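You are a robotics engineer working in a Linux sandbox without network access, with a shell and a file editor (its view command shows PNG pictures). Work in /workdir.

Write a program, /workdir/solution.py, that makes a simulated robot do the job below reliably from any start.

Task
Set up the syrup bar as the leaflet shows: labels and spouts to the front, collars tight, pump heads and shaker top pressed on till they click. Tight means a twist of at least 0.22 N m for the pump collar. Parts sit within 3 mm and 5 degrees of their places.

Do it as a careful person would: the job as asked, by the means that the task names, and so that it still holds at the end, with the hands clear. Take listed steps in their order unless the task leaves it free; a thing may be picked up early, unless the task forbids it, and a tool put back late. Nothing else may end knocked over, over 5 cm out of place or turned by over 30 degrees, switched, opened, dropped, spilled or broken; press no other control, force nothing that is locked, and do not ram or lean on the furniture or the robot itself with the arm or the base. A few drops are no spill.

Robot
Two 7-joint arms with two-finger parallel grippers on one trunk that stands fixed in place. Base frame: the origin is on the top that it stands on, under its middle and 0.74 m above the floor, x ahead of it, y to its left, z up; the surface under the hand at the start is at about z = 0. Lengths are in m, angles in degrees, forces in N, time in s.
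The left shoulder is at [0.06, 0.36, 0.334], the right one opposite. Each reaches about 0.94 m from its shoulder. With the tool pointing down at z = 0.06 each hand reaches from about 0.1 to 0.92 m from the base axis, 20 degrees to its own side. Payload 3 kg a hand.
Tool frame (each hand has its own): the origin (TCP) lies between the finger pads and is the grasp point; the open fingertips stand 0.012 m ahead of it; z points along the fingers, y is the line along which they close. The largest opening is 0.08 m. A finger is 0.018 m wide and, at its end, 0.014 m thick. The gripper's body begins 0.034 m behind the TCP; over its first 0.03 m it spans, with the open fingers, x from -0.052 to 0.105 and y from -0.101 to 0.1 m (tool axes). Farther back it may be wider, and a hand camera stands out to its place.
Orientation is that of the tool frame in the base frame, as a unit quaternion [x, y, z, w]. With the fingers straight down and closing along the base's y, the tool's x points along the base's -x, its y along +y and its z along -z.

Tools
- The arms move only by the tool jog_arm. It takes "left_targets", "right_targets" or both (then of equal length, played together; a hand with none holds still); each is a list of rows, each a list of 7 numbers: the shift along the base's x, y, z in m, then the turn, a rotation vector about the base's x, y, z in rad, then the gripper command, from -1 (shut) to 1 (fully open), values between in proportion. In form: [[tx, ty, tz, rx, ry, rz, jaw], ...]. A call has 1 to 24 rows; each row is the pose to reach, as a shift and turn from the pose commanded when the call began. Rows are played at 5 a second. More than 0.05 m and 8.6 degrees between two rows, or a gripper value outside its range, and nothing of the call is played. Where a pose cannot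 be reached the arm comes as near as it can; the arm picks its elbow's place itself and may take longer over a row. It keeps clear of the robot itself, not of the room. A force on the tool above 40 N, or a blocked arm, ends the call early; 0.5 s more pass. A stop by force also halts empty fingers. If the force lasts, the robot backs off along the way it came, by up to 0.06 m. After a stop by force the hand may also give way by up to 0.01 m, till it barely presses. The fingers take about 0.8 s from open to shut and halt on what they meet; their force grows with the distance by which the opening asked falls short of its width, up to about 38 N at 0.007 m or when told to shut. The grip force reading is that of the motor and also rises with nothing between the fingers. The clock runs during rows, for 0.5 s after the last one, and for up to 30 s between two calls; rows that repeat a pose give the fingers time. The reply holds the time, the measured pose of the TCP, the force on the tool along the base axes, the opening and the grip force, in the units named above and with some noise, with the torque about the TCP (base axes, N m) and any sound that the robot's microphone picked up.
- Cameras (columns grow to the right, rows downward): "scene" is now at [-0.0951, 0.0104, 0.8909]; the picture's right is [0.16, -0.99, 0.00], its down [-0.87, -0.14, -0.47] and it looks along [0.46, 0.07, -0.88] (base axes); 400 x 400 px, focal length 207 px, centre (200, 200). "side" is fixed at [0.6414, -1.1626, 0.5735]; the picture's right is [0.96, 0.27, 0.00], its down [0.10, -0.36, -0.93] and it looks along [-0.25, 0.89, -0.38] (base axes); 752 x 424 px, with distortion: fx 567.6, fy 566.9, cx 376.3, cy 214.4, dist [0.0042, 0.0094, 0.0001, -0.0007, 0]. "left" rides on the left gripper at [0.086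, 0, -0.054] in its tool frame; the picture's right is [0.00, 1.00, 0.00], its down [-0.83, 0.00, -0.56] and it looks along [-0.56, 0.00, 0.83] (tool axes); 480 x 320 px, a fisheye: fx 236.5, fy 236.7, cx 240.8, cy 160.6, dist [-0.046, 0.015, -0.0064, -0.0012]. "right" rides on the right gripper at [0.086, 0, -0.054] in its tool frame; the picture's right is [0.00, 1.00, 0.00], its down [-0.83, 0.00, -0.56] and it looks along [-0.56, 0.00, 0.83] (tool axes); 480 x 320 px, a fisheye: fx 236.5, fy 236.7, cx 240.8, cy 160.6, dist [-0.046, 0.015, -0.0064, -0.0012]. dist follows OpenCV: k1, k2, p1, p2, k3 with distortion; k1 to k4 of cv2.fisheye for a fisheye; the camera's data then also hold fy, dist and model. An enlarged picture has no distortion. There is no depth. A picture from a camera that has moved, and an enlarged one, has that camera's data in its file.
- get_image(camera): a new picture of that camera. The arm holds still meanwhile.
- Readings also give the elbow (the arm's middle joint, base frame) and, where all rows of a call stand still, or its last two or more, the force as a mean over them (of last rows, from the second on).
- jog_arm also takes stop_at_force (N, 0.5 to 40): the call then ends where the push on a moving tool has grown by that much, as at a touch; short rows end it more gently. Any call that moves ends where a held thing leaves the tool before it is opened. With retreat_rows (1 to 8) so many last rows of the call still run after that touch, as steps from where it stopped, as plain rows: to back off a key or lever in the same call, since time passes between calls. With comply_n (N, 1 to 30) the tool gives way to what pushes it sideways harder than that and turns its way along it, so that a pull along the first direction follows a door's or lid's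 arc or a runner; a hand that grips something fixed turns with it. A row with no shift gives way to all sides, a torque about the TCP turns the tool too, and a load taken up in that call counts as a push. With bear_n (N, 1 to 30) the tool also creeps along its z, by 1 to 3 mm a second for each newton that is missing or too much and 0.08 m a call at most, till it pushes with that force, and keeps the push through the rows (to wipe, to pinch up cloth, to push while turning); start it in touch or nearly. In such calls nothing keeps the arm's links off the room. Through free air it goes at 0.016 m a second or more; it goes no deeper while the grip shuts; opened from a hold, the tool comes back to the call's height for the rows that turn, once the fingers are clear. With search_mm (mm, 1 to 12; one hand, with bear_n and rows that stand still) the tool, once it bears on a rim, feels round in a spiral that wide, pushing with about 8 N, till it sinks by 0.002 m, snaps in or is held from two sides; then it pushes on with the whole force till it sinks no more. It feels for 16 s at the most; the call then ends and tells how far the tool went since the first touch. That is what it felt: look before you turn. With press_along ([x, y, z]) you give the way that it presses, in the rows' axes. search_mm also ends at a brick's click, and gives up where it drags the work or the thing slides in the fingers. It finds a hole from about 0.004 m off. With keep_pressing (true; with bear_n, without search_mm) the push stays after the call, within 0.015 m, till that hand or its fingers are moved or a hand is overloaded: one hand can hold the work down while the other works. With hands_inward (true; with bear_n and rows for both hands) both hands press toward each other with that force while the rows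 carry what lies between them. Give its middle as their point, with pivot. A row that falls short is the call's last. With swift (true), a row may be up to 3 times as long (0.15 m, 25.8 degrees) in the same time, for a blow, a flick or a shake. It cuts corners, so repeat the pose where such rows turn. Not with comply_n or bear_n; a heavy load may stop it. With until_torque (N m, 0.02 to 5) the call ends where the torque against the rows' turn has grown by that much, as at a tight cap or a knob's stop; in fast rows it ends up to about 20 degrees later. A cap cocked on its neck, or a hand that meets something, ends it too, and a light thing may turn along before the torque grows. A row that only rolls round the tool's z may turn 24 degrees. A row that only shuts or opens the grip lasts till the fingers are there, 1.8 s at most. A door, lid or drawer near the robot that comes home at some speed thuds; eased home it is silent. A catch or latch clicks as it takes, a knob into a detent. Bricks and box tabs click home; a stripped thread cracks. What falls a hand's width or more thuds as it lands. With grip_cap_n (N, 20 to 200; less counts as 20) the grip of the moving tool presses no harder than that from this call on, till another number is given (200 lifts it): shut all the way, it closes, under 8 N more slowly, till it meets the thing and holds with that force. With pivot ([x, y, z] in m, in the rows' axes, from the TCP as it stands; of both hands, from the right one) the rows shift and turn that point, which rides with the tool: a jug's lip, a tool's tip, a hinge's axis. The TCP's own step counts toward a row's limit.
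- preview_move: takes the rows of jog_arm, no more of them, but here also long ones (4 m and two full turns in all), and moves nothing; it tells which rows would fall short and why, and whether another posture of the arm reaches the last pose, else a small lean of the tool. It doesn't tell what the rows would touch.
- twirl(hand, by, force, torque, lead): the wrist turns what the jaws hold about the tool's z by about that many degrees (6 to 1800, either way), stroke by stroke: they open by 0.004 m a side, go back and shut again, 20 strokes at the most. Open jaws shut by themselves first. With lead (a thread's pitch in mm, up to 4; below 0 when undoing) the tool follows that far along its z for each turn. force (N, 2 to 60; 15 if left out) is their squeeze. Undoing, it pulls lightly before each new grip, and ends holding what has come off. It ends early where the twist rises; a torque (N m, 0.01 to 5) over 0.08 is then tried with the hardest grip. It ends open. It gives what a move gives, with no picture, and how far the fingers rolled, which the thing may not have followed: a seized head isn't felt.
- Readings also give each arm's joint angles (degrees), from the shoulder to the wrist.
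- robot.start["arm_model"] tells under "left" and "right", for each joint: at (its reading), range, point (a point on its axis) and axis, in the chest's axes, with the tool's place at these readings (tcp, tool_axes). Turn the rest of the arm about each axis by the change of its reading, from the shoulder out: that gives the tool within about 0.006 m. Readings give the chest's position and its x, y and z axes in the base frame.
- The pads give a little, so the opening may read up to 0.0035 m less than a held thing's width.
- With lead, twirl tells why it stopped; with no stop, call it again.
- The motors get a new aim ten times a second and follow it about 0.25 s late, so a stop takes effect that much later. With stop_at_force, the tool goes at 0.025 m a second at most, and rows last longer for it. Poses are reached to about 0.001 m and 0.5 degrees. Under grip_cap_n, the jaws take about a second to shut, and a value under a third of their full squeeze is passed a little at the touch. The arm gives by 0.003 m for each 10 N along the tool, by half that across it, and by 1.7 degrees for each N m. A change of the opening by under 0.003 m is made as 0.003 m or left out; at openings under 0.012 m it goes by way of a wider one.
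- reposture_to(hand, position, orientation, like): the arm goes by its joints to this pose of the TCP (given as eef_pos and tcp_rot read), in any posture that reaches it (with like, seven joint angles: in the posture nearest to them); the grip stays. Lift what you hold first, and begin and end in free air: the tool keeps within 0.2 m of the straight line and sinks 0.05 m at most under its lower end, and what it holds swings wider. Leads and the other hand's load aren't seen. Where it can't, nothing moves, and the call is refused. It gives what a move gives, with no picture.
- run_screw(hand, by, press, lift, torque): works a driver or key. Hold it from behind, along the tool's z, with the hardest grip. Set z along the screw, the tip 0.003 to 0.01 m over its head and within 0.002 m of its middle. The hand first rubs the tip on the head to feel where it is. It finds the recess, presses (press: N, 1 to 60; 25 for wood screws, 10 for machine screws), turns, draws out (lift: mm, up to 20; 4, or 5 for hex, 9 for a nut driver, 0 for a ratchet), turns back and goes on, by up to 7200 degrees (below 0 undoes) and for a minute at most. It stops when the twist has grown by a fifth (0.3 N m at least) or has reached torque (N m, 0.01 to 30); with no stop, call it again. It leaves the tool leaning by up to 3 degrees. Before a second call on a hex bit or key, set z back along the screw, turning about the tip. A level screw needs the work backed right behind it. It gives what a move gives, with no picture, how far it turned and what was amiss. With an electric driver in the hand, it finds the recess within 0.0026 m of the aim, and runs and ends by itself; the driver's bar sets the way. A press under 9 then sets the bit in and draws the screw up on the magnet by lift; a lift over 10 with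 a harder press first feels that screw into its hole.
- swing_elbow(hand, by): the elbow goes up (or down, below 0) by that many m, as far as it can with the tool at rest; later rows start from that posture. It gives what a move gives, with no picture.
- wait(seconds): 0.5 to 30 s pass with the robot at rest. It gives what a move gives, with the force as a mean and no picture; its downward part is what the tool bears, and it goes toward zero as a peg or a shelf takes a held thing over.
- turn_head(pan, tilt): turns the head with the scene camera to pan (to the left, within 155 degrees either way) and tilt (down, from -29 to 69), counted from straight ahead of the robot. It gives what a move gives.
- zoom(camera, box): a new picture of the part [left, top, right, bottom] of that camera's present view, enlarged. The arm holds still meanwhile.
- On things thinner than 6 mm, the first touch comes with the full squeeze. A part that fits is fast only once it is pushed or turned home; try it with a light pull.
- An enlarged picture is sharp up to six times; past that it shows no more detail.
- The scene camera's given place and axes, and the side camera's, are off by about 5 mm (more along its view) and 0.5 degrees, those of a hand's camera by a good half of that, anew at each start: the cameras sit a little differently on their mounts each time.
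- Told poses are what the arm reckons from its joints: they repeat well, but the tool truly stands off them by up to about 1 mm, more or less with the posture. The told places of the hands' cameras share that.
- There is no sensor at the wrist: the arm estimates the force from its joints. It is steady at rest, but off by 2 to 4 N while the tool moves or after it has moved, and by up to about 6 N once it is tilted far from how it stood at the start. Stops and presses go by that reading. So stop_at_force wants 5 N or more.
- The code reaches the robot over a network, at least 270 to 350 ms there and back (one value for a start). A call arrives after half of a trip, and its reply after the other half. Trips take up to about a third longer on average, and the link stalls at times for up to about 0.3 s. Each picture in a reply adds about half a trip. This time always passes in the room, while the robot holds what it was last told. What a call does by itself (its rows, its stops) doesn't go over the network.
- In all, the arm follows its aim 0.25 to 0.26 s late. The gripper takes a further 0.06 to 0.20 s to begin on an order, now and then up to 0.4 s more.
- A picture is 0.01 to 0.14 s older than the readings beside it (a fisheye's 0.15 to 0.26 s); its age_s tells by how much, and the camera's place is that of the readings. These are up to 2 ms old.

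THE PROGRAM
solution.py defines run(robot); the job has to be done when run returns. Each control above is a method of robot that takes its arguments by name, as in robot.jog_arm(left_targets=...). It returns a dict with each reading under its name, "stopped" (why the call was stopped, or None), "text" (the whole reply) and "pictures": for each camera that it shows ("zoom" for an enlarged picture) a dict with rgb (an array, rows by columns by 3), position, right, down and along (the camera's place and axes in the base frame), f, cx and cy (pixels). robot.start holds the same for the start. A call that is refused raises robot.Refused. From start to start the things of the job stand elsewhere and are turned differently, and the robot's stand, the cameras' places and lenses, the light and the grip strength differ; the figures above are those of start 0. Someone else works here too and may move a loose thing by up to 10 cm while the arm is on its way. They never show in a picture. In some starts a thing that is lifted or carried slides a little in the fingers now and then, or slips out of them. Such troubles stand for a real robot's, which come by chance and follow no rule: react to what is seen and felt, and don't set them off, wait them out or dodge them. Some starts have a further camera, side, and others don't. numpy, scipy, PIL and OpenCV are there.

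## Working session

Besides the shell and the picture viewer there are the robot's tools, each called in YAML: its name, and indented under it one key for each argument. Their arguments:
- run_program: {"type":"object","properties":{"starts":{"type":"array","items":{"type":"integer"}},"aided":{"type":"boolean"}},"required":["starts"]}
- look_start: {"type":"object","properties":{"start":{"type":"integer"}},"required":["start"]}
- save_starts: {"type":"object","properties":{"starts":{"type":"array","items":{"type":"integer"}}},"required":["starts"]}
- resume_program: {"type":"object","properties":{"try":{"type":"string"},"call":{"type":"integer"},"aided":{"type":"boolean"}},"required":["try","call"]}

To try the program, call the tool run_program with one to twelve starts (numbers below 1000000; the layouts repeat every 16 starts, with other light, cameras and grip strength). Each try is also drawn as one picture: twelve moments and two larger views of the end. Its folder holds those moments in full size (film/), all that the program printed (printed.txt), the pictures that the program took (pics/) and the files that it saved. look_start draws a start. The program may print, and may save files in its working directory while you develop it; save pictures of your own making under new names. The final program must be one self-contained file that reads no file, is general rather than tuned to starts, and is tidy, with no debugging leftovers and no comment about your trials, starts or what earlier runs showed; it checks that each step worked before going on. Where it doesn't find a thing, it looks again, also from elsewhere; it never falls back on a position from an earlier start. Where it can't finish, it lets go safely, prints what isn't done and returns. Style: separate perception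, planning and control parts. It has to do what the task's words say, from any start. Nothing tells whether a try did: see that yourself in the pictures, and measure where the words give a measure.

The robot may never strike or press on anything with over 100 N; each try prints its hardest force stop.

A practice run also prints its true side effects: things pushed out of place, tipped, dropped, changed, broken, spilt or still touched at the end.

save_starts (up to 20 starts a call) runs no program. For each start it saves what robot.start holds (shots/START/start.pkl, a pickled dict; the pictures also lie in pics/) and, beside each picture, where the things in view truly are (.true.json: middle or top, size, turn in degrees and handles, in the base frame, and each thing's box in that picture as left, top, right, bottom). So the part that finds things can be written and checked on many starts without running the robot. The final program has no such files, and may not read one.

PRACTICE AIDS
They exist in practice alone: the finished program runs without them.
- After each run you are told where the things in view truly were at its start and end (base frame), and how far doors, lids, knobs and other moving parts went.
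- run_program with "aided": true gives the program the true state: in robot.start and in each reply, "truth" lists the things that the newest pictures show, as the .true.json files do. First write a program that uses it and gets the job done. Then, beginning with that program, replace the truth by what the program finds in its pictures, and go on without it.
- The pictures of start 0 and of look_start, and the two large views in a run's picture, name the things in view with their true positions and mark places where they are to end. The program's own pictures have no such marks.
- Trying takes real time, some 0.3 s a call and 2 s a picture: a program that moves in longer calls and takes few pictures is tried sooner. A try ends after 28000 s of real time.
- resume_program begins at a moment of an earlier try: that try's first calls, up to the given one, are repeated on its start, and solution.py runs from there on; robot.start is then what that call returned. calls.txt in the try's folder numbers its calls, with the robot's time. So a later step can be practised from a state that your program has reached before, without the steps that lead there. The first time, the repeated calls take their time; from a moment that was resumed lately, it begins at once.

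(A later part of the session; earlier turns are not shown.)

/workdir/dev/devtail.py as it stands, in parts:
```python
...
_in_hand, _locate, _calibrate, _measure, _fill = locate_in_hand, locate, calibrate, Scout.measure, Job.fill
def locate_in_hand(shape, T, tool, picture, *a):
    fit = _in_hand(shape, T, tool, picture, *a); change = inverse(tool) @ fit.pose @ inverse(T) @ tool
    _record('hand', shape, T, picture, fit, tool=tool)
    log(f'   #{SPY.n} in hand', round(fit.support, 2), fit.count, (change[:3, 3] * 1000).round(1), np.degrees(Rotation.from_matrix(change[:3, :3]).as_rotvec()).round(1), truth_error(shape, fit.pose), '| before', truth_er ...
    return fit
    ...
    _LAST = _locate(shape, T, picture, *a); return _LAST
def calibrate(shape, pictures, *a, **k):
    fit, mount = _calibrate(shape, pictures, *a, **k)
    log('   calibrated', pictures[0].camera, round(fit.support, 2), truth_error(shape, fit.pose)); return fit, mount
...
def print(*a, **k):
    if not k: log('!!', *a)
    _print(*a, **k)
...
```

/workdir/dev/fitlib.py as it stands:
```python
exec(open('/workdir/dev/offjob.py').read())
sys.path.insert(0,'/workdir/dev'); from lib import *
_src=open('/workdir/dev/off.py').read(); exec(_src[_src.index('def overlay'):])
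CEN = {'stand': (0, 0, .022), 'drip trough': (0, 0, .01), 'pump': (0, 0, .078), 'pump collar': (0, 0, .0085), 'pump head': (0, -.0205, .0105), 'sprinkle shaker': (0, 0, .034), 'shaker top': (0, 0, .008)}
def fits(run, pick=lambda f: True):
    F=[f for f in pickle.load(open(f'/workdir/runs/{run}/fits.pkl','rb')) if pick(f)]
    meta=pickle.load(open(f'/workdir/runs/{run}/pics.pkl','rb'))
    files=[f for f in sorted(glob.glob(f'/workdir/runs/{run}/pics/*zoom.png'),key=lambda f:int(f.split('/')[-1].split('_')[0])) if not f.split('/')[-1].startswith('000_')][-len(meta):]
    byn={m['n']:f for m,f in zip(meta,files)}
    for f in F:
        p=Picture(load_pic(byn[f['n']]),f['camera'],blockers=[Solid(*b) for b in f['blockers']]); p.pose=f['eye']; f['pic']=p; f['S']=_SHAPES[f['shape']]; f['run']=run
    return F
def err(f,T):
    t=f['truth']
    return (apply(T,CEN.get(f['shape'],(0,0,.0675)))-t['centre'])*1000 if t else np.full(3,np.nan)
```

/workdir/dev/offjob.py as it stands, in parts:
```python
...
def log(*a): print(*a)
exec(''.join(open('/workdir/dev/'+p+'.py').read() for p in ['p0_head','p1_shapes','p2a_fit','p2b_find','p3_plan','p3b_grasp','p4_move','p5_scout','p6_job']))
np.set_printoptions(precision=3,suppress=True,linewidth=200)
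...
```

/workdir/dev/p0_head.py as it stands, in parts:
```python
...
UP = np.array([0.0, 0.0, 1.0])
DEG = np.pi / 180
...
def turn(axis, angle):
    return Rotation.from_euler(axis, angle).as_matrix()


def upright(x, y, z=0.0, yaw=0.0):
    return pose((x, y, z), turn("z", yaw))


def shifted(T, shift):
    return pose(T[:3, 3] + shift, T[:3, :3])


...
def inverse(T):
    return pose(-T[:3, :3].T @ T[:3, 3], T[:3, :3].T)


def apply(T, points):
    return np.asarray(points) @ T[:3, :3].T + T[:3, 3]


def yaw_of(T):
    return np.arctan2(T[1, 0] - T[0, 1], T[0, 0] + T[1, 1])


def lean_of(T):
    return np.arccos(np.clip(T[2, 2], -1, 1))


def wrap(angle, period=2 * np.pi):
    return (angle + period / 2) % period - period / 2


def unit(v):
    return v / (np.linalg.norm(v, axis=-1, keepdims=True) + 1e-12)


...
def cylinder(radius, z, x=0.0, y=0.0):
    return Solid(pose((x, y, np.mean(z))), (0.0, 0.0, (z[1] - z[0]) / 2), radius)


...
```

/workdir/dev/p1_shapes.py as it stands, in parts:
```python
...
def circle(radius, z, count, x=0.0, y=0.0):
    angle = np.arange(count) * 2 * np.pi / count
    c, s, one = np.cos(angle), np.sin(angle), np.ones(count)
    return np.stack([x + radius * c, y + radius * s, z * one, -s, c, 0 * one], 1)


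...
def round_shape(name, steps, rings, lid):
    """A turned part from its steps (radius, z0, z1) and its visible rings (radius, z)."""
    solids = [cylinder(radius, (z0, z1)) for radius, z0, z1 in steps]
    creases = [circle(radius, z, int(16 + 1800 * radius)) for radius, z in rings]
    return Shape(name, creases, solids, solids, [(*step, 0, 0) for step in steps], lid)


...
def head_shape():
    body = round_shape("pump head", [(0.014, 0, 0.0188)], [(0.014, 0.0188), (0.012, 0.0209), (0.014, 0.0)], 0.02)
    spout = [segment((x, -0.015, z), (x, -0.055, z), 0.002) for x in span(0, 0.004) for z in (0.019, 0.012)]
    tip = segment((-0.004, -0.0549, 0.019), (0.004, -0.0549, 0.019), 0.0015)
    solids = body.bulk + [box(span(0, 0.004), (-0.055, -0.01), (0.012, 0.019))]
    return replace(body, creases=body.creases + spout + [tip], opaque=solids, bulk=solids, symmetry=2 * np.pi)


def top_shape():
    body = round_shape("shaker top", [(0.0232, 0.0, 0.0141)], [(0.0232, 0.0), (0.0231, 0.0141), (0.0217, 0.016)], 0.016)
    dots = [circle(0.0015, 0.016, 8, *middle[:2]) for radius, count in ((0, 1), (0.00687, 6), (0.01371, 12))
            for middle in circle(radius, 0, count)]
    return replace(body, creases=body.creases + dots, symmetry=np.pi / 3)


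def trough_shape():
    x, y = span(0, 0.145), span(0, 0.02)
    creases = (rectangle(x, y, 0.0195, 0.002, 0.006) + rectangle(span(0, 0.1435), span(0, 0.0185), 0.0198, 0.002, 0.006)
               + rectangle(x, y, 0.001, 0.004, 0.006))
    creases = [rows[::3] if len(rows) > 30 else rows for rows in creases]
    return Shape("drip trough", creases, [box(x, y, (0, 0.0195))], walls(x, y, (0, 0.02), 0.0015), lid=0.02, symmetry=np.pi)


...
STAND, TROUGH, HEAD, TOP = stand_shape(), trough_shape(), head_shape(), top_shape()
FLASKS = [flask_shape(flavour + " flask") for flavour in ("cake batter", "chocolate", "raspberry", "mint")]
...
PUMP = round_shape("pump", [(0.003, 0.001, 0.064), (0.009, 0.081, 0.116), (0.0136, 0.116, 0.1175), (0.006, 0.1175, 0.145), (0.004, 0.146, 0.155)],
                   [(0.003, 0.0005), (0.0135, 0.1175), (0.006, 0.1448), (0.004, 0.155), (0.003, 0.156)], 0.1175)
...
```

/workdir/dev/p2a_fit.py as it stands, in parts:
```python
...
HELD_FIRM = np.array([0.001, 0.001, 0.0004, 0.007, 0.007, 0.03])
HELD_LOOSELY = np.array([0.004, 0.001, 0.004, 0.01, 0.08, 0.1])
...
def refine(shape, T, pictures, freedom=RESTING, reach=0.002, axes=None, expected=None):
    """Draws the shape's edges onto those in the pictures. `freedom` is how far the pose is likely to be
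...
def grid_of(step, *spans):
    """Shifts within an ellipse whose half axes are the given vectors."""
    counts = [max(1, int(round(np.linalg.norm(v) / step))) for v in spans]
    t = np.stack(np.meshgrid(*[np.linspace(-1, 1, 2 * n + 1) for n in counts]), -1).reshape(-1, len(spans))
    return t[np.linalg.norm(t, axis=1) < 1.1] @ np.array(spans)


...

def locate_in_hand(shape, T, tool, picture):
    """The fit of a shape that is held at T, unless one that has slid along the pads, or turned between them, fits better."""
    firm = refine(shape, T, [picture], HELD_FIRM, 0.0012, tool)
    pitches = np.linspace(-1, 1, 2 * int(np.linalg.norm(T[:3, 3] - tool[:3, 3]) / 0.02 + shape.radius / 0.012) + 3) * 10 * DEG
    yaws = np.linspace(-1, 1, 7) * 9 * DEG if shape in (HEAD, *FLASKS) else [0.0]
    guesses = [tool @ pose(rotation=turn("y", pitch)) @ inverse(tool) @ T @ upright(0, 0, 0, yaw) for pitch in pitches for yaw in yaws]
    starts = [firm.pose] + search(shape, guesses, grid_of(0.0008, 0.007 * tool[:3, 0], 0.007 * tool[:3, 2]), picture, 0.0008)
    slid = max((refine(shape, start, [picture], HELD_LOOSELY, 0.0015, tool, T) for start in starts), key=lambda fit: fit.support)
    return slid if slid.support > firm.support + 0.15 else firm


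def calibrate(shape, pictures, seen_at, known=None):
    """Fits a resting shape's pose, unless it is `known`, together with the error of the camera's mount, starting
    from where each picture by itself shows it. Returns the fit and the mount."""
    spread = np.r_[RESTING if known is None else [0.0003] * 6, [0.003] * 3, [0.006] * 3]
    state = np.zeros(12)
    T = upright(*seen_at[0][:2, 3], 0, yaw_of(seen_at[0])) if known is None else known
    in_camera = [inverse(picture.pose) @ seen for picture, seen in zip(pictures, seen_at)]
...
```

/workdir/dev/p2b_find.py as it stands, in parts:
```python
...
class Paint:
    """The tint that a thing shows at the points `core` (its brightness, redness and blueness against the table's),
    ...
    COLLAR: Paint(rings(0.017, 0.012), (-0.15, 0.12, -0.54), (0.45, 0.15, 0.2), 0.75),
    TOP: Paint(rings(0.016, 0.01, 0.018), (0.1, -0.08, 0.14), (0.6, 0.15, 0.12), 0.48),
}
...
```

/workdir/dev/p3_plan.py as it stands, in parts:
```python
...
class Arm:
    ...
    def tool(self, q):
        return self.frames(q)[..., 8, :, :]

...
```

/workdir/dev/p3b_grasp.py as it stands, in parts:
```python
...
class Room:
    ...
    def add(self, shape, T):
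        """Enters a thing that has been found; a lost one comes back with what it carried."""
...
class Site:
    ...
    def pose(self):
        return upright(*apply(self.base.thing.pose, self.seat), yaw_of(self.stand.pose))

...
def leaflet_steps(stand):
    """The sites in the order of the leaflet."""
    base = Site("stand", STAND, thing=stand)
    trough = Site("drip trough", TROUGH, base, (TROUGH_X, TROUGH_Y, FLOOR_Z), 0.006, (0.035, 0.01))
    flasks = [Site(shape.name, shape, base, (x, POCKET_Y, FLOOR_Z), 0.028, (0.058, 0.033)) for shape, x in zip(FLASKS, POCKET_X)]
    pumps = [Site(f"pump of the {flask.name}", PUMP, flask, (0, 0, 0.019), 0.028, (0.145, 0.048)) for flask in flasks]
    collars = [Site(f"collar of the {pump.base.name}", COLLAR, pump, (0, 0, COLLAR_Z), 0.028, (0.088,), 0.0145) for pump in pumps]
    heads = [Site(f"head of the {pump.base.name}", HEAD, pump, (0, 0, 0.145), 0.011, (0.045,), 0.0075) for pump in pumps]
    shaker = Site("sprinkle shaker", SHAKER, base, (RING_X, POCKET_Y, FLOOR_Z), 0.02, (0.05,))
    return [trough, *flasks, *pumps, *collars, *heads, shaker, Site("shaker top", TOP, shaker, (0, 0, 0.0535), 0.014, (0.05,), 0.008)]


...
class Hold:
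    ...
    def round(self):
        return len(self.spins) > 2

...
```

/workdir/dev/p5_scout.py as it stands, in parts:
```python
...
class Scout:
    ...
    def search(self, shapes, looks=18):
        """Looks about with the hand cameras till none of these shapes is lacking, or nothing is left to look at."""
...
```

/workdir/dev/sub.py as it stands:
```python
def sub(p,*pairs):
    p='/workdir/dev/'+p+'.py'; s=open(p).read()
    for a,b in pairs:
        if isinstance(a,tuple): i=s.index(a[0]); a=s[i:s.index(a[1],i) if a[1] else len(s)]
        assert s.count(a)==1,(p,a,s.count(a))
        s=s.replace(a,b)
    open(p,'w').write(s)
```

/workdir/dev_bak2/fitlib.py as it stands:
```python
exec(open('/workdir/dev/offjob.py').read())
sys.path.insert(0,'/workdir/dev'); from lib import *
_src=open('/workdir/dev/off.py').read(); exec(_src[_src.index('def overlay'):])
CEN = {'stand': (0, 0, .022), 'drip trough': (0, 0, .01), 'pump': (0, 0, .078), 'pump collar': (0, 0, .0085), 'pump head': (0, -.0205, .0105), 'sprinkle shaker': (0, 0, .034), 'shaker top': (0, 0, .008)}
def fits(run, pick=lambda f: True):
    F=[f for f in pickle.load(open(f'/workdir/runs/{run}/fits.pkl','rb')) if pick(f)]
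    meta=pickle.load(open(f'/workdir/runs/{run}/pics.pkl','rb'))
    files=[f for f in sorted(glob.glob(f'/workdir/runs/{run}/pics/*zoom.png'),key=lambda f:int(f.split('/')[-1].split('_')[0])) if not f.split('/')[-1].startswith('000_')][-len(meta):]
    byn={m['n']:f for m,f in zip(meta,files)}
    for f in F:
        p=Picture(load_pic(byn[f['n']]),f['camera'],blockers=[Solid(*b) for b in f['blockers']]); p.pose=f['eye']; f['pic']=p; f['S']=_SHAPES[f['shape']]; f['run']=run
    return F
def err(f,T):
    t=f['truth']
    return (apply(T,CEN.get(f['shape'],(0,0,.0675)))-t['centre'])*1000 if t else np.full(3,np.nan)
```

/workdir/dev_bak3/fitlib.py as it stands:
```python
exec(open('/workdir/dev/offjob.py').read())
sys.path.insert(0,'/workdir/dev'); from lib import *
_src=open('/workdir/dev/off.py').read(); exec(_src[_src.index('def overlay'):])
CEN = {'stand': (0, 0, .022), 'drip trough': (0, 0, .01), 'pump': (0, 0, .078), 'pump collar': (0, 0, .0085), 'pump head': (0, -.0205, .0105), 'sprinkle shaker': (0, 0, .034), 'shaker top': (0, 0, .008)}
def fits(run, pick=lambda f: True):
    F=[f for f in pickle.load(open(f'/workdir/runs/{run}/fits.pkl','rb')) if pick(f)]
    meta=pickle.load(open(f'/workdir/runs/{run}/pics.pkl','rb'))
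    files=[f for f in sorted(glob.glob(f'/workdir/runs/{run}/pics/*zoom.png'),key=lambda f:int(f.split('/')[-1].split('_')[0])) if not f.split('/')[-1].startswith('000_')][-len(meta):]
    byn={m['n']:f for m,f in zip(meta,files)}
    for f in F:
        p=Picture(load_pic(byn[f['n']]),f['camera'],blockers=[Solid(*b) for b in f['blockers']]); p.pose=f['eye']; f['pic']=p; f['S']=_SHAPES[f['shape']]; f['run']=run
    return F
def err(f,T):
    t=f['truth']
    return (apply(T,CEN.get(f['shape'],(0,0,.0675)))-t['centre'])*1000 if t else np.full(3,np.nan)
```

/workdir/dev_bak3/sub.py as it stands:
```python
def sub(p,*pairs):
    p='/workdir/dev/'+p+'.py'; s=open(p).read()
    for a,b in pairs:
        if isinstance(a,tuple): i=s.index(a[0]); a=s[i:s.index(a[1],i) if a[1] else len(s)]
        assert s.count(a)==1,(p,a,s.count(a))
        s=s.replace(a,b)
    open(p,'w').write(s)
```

View /workdir/v/a.png

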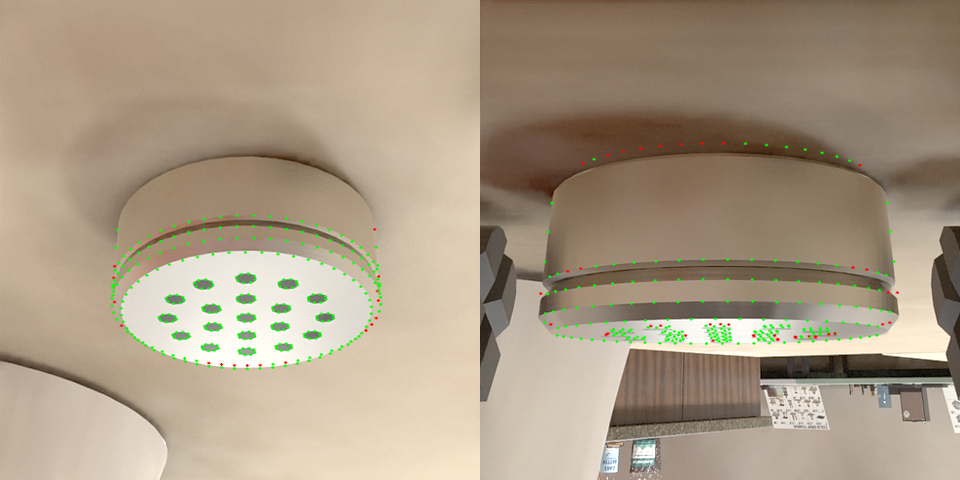

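```bash
cd /workdir; export OMP_NUM_THREADS=1 OPENBLAS_NUM_THREADS=1; python3 - <<'E'
exec(open('/workdir/dev/sub.py').read())
sub('p1_shapes',(("def top_shape():","def trough_shape"),'''def top_shape():
    rings = [(0.0231, z) for z in (0.0, 0.0121, 0.014, 0.0161)] + [(0.0215, 0.0177)]
    body = round_shape("shaker top", [(0.0232, 0.0, 0.0161)], rings, 0.0177)
    dots = [circle(0.0015, 0.0177, 6, *middle[:2]) for radius, count in ((0, 1), (0.0068, 6), (0.0136, 12))
            for middle in circle(radius, 0, count)]
    solids = body.bulk + [cylinder(0.0213, (0.016, 0.0177))]
    return replace(body, creases=body.creases + dots, opaque=solids, bulk=solids, symmetry=np.pi / 3)


'''),
("[(0.014, 0.0188), (0.012, 0.0209), (0.014, 0.0)]","[(0.014, 0.0188), (0.012, 0.0209), (0.014, 0.0136), (0.014, 0.0)]"),
("(x, -0.055, z), 0.002) for","(x, -0.055, z), 0.0015) for"))
sub('p2b_find',("TOP: Paint(rings(0.016, 0.01, 0.018)","TOP: Paint(rings(0.0177, 0.01, 0.018)"))
sub('p3b_grasp',('(0, 0, 0.0535), 0.014, (0.05,), 0.008)','(0, 0, 0.0575), 0.01, (0.05,), 0.004)'))
sub('p2a_fit',(("def locate_in_hand","def calibrate"),'''def locate_in_hand(shape, T, tool, picture):
    """The fit of a shape that was held at T. It may have rolled between the pads, and where that fits clearly better,
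    it is taken to have slid along them or swung between them."""
    rolls = {HEAD: 18, **{flask: 9 for flask in FLASKS}}.get(shape, 0)
    rolled = [T @ upright(0, 0, 0, yaw * DEG) for yaw in range(-rolls, rolls + 1, 2)]
    starts = [T] + search(shape, rolled, grid_of(0.0007, 0.0014 * tool[:3, 0], 0.0014 * tool[:3, 1]), picture, 0.0007, 1)
    firm = max((refine(shape, start, [picture], HELD_FIRM, 0.0012, tool) for start in starts), key=lambda fit: fit.support)
    pitches = np.linspace(-1, 1, 2 * int(np.linalg.norm(T[:3, 3] - tool[:3, 3]) / 0.015 + shape.radius / 0.02) + 3) * 9 * DEG
    guesses = [tool @ pose(rotation=turn("y", pitch)) @ inverse(tool) @ G for pitch in pitches for G in [firm.pose] + rolled[::2] * (rolls > 0)]
    down = unit(np.cross(np.cross(UP, tool[:3, 1]), tool[:3, 1]) * [1, 1, 1])
    shifts = grid_of(0.0008, 0.006 * np.cross(down, tool[:3, 1]), 0.014 * down) + 0.007 * down
    starts = [firm.pose] + search(shape, guesses, shifts, picture, 0.0008, 4)
    slid = max((refine(shape, start, [picture], HELD_LOOSELY, 0.0015, tool) for start in starts), key=lambda fit: fit.support)
    return slid if slid.support > firm.support + 0.12 else firm


'''),(" * [1, 1, 1])",")"))
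E
cat > dev/t29.py <<'E'
exec(open('/workdir/dev/fitlib.py').read())
import time,collections
runs=sys.argv[1].split(','); mode=sys.argv[2]; rng=np.random.default_rng(0); st=collections.defaultdict(list); t0=time.time()
for run in runs:
    seen=set()
    for f in fits(run,lambda f:f['kind']=='hand'):
        S=f['S']; T=f['T']; t=f['truth']
        if S is PUMP and abs(err(f,T)[2])>8 if t else False:
            if len([s for s in seen if s=='slid']) and f['n']%3: continue
            seen.add('slid')
        if mode=='slide':
            ref=locate_in_hand(S,T,f['tool'],f['pic']); dz=rng.uniform(.004,.015)
            if t and abs(err(f,ref.pose)[2])>2.5: continue
            T=shifted(ref.pose,dz*UP); T=f['tool']@pose(rotation=turn('y',rng.uniform(-5,5)*DEG))@inverse(f['tool'])@T
        fit=locate_in_hand(S,T,f['tool'],f['pic'])
        if mode=='slide': e=(apply(fit.pose,CEN.get(f['shape'],(0,0,.0675)))-apply(ref.pose,CEN.get(f['shape'],(0,0,.0675))))*1000; ey=np.degrees(wrap(yaw_of(fit.pose)-yaw_of(ref.pose))) if S.symmetry>1.2 else 0; et=np.degrees(lean_of(fit.pose)-lean_of(ref.pose))
        elif t: e=err(f,fit.pose); ey=np.degrees(wrap(yaw_of(fit.pose)-t['yaw']*DEG,S.symmetry)) if S.symmetry else 0; et=np.degrees(lean_of(fit.pose))-t['tilt']
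        else: e=(fit.pose[:3,3]-T[:3,3])*1000; ey=et=0
        bad=np.abs(e).max()>2.2 or abs(ey)>2.5 or abs(et)>2.2; st[S.name.split()[-1]].append((fit.support,bad))
        if bad: print(run[4:],f['n'],S.name,'sup %.2f'%fit.support,e.round(1),'yaw %.1f tilt %.1f'%(ey,et),'' if t else 'notruth')
print({k:(len(v),sum(b for s,b in v),np.percentile([s for s,b in v],[0,50]).round(2).tolist()) for k,v in st.items()},round(time.time()-t0))
E
R=025_start3,025_start2,025_start13,020_start2,020_start4; (python3 dev/t29.py $R plain > v/k1.txt 2>&1 & python3 dev/t29.py $R slide > v/k2.txt 2>&1; wait); cat v/k1.txt; echo; cat v/k2.txt
```

```text
start3 551 pump head sup 0.58 [-0.2 -4.2 -0.5] yaw -11.5 tilt 0.1 
start3 589 sprinkle shaker sup 0.55 [ 0.4 -0.2  1.5] yaw 0.0 tilt 2.9 
start2 294 pump sup 0.49 [1.3 0.6 0.9] yaw 0.0 tilt 2.4 
start13 54 drip trough sup 0.62 [0.3 0.6 2.2] yaw 0.8 tilt -0.8 
start13 186 pump sup 0.79 [-0.1  0.3  2.8] yaw 0.0 tilt 0.5 
start13 198 pump sup 0.78 [-0.6  0.7  2.4] yaw 0.0 tilt -0.3 
start13 211 pump sup 0.52 [-0.5 -0.2  3. ] yaw 0.0 tilt 0.2 
start13 217 pump sup 0.79 [-0.   0.3  2.7] yaw 0.0 tilt 0.3 
start13 228 pump sup 0.81 [-0.7  0.5  2.2] yaw 0.0 tilt 0.2 
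start13 231 pump sup 0.56 [-0.7  0.5  2.3] yaw 0.0 tilt 0.0 
start13 238 pump sup 0.80 [-0.8  0.3  2.3] yaw 0.0 tilt -0.7 
start13 250 pump sup 0.81 [-0.8 -0.   2.6] yaw 0.0 tilt 0.4 
start4 68 drip trough sup 0.63 [-1.8 -2.4  0.6] yaw -0.0 tilt 0.3 
{'trough': (12, np.int64(2), [0.57, 0.7]), 'flask': (40, np.int64(0), [0.65, 0.75]), 'pump': (53, np.int64(9), [0.49, 0.63]), 'collar': (12, np.int64(0), [0.78, 0.83]), 'head': (6, np.int64(1), [0.54, 0.67]), 'shaker': (1, np.int64(1), [0.55, 0.55]), 'top': (2, 0, [0.56, 0.59])} 98

start3 56 drip trough sup 0.75 [ 0.1 -4.5  0. ] yaw -0.0 tilt -0.1 
start3 205 pump sup 0.30 [-1.6 -0.8 14.8] yaw 0.0 tilt 4.3 
start3 244 pump sup 0.58 [-2.1 -1.1  5.5] yaw 0.0 tilt 2.2 
start3 380 pump collar sup 0.72 [-0.   0.1  0.4] yaw 0.0 tilt 6.5 
start3 474 pump head sup 0.73 [0.2 4.9 0.1] yaw 13.9 tilt -0.2 
start3 614 shaker top sup 0.81 [-0.9 -1.6 13.3] yaw 0.0 tilt 1.2 notruth
start2 87 drip trough sup 0.89 [ 1.3  3.4 -2.6] yaw 0.0 tilt 0.0 
start2 90 drip trough sup 0.72 [-1.1  1.1  2.4] yaw 0.0 tilt 0.4 
start13 54 drip trough sup 0.55 [ 0.5  0.2 11.7] yaw 0.2 tilt 4.7 
start13 57 drip trough sup 0.67 [ 0.2  0.1 12.9] yaw 0.4 tilt -0.0 
start13 165 mint flask sup 0.54 [-0.6  0.1  5.1] yaw 0.7 tilt 1.4 
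start13 168 mint flask sup 0.64 [ 0.2 -0.8  2.2] yaw 0.7 tilt 2.3 
start13 201 pump sup 0.50 [0.8 1.4 4.6] yaw 0.0 tilt 3.9 
start13 231 pump sup 0.49 [0.6 0.9 4.2] yaw 0.0 tilt 3.9 
start13 241 pump sup 0.49 [0.7 1.1 4.6] yaw 0.0 tilt 4.0 
start13 265 pump sup 0.49 [0.5 0.7 5.3] yaw 0.0 tilt 4.4 
start2 214 pump sup 0.52 [-1.6  0.9 -0.6] yaw 0.0 tilt 2.4 
start4 71 drip trough sup 0.73 [-0.6  5.8  1. ] yaw -0.4 tilt 0.6 
start4 219 pump sup 0.64 [-0.8 -1.2  5. ] yaw 0.0 tilt 0.7 
start4 266 pump sup 0.39 [-2. -1. 13.] yaw 0.0 tilt 1.1 
{'trough': (12, np.int64(6), [0.55, 0.72]), 'flask': (40, np.int64(2), [0.54, 0.75]), 'pump': (49, np.int64(9), [0.3, 0.61]), 'collar': (12, np.int64(1), [0.72, 0.83]), 'head': (6, np.int64(1), [0.6, 0.67]), 'shaker': (1, np.int64(0), [0.55, 0.55]), 'top': (2, np.int64(1), [0.63, 0.72])} 172
```

```bash
cd /workdir; wc -l dev/p*.py; ls runs | tail -8
```

```text
   129 dev/p0_head.py
   166 dev/p1_shapes.py
   272 dev/p2a_fit.py
   152 dev/p2b_find.py
   310 dev/p3_plan.py
   311 dev/p3b_grasp.py
   157 dev/p4_move.py
   293 dev/p5_scout.py
   266 dev/p6_job.py
  2056 total
023_start7
023_start8
023_start9
024_start2
025_start0
025_start13
025_start2
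025_start3
```

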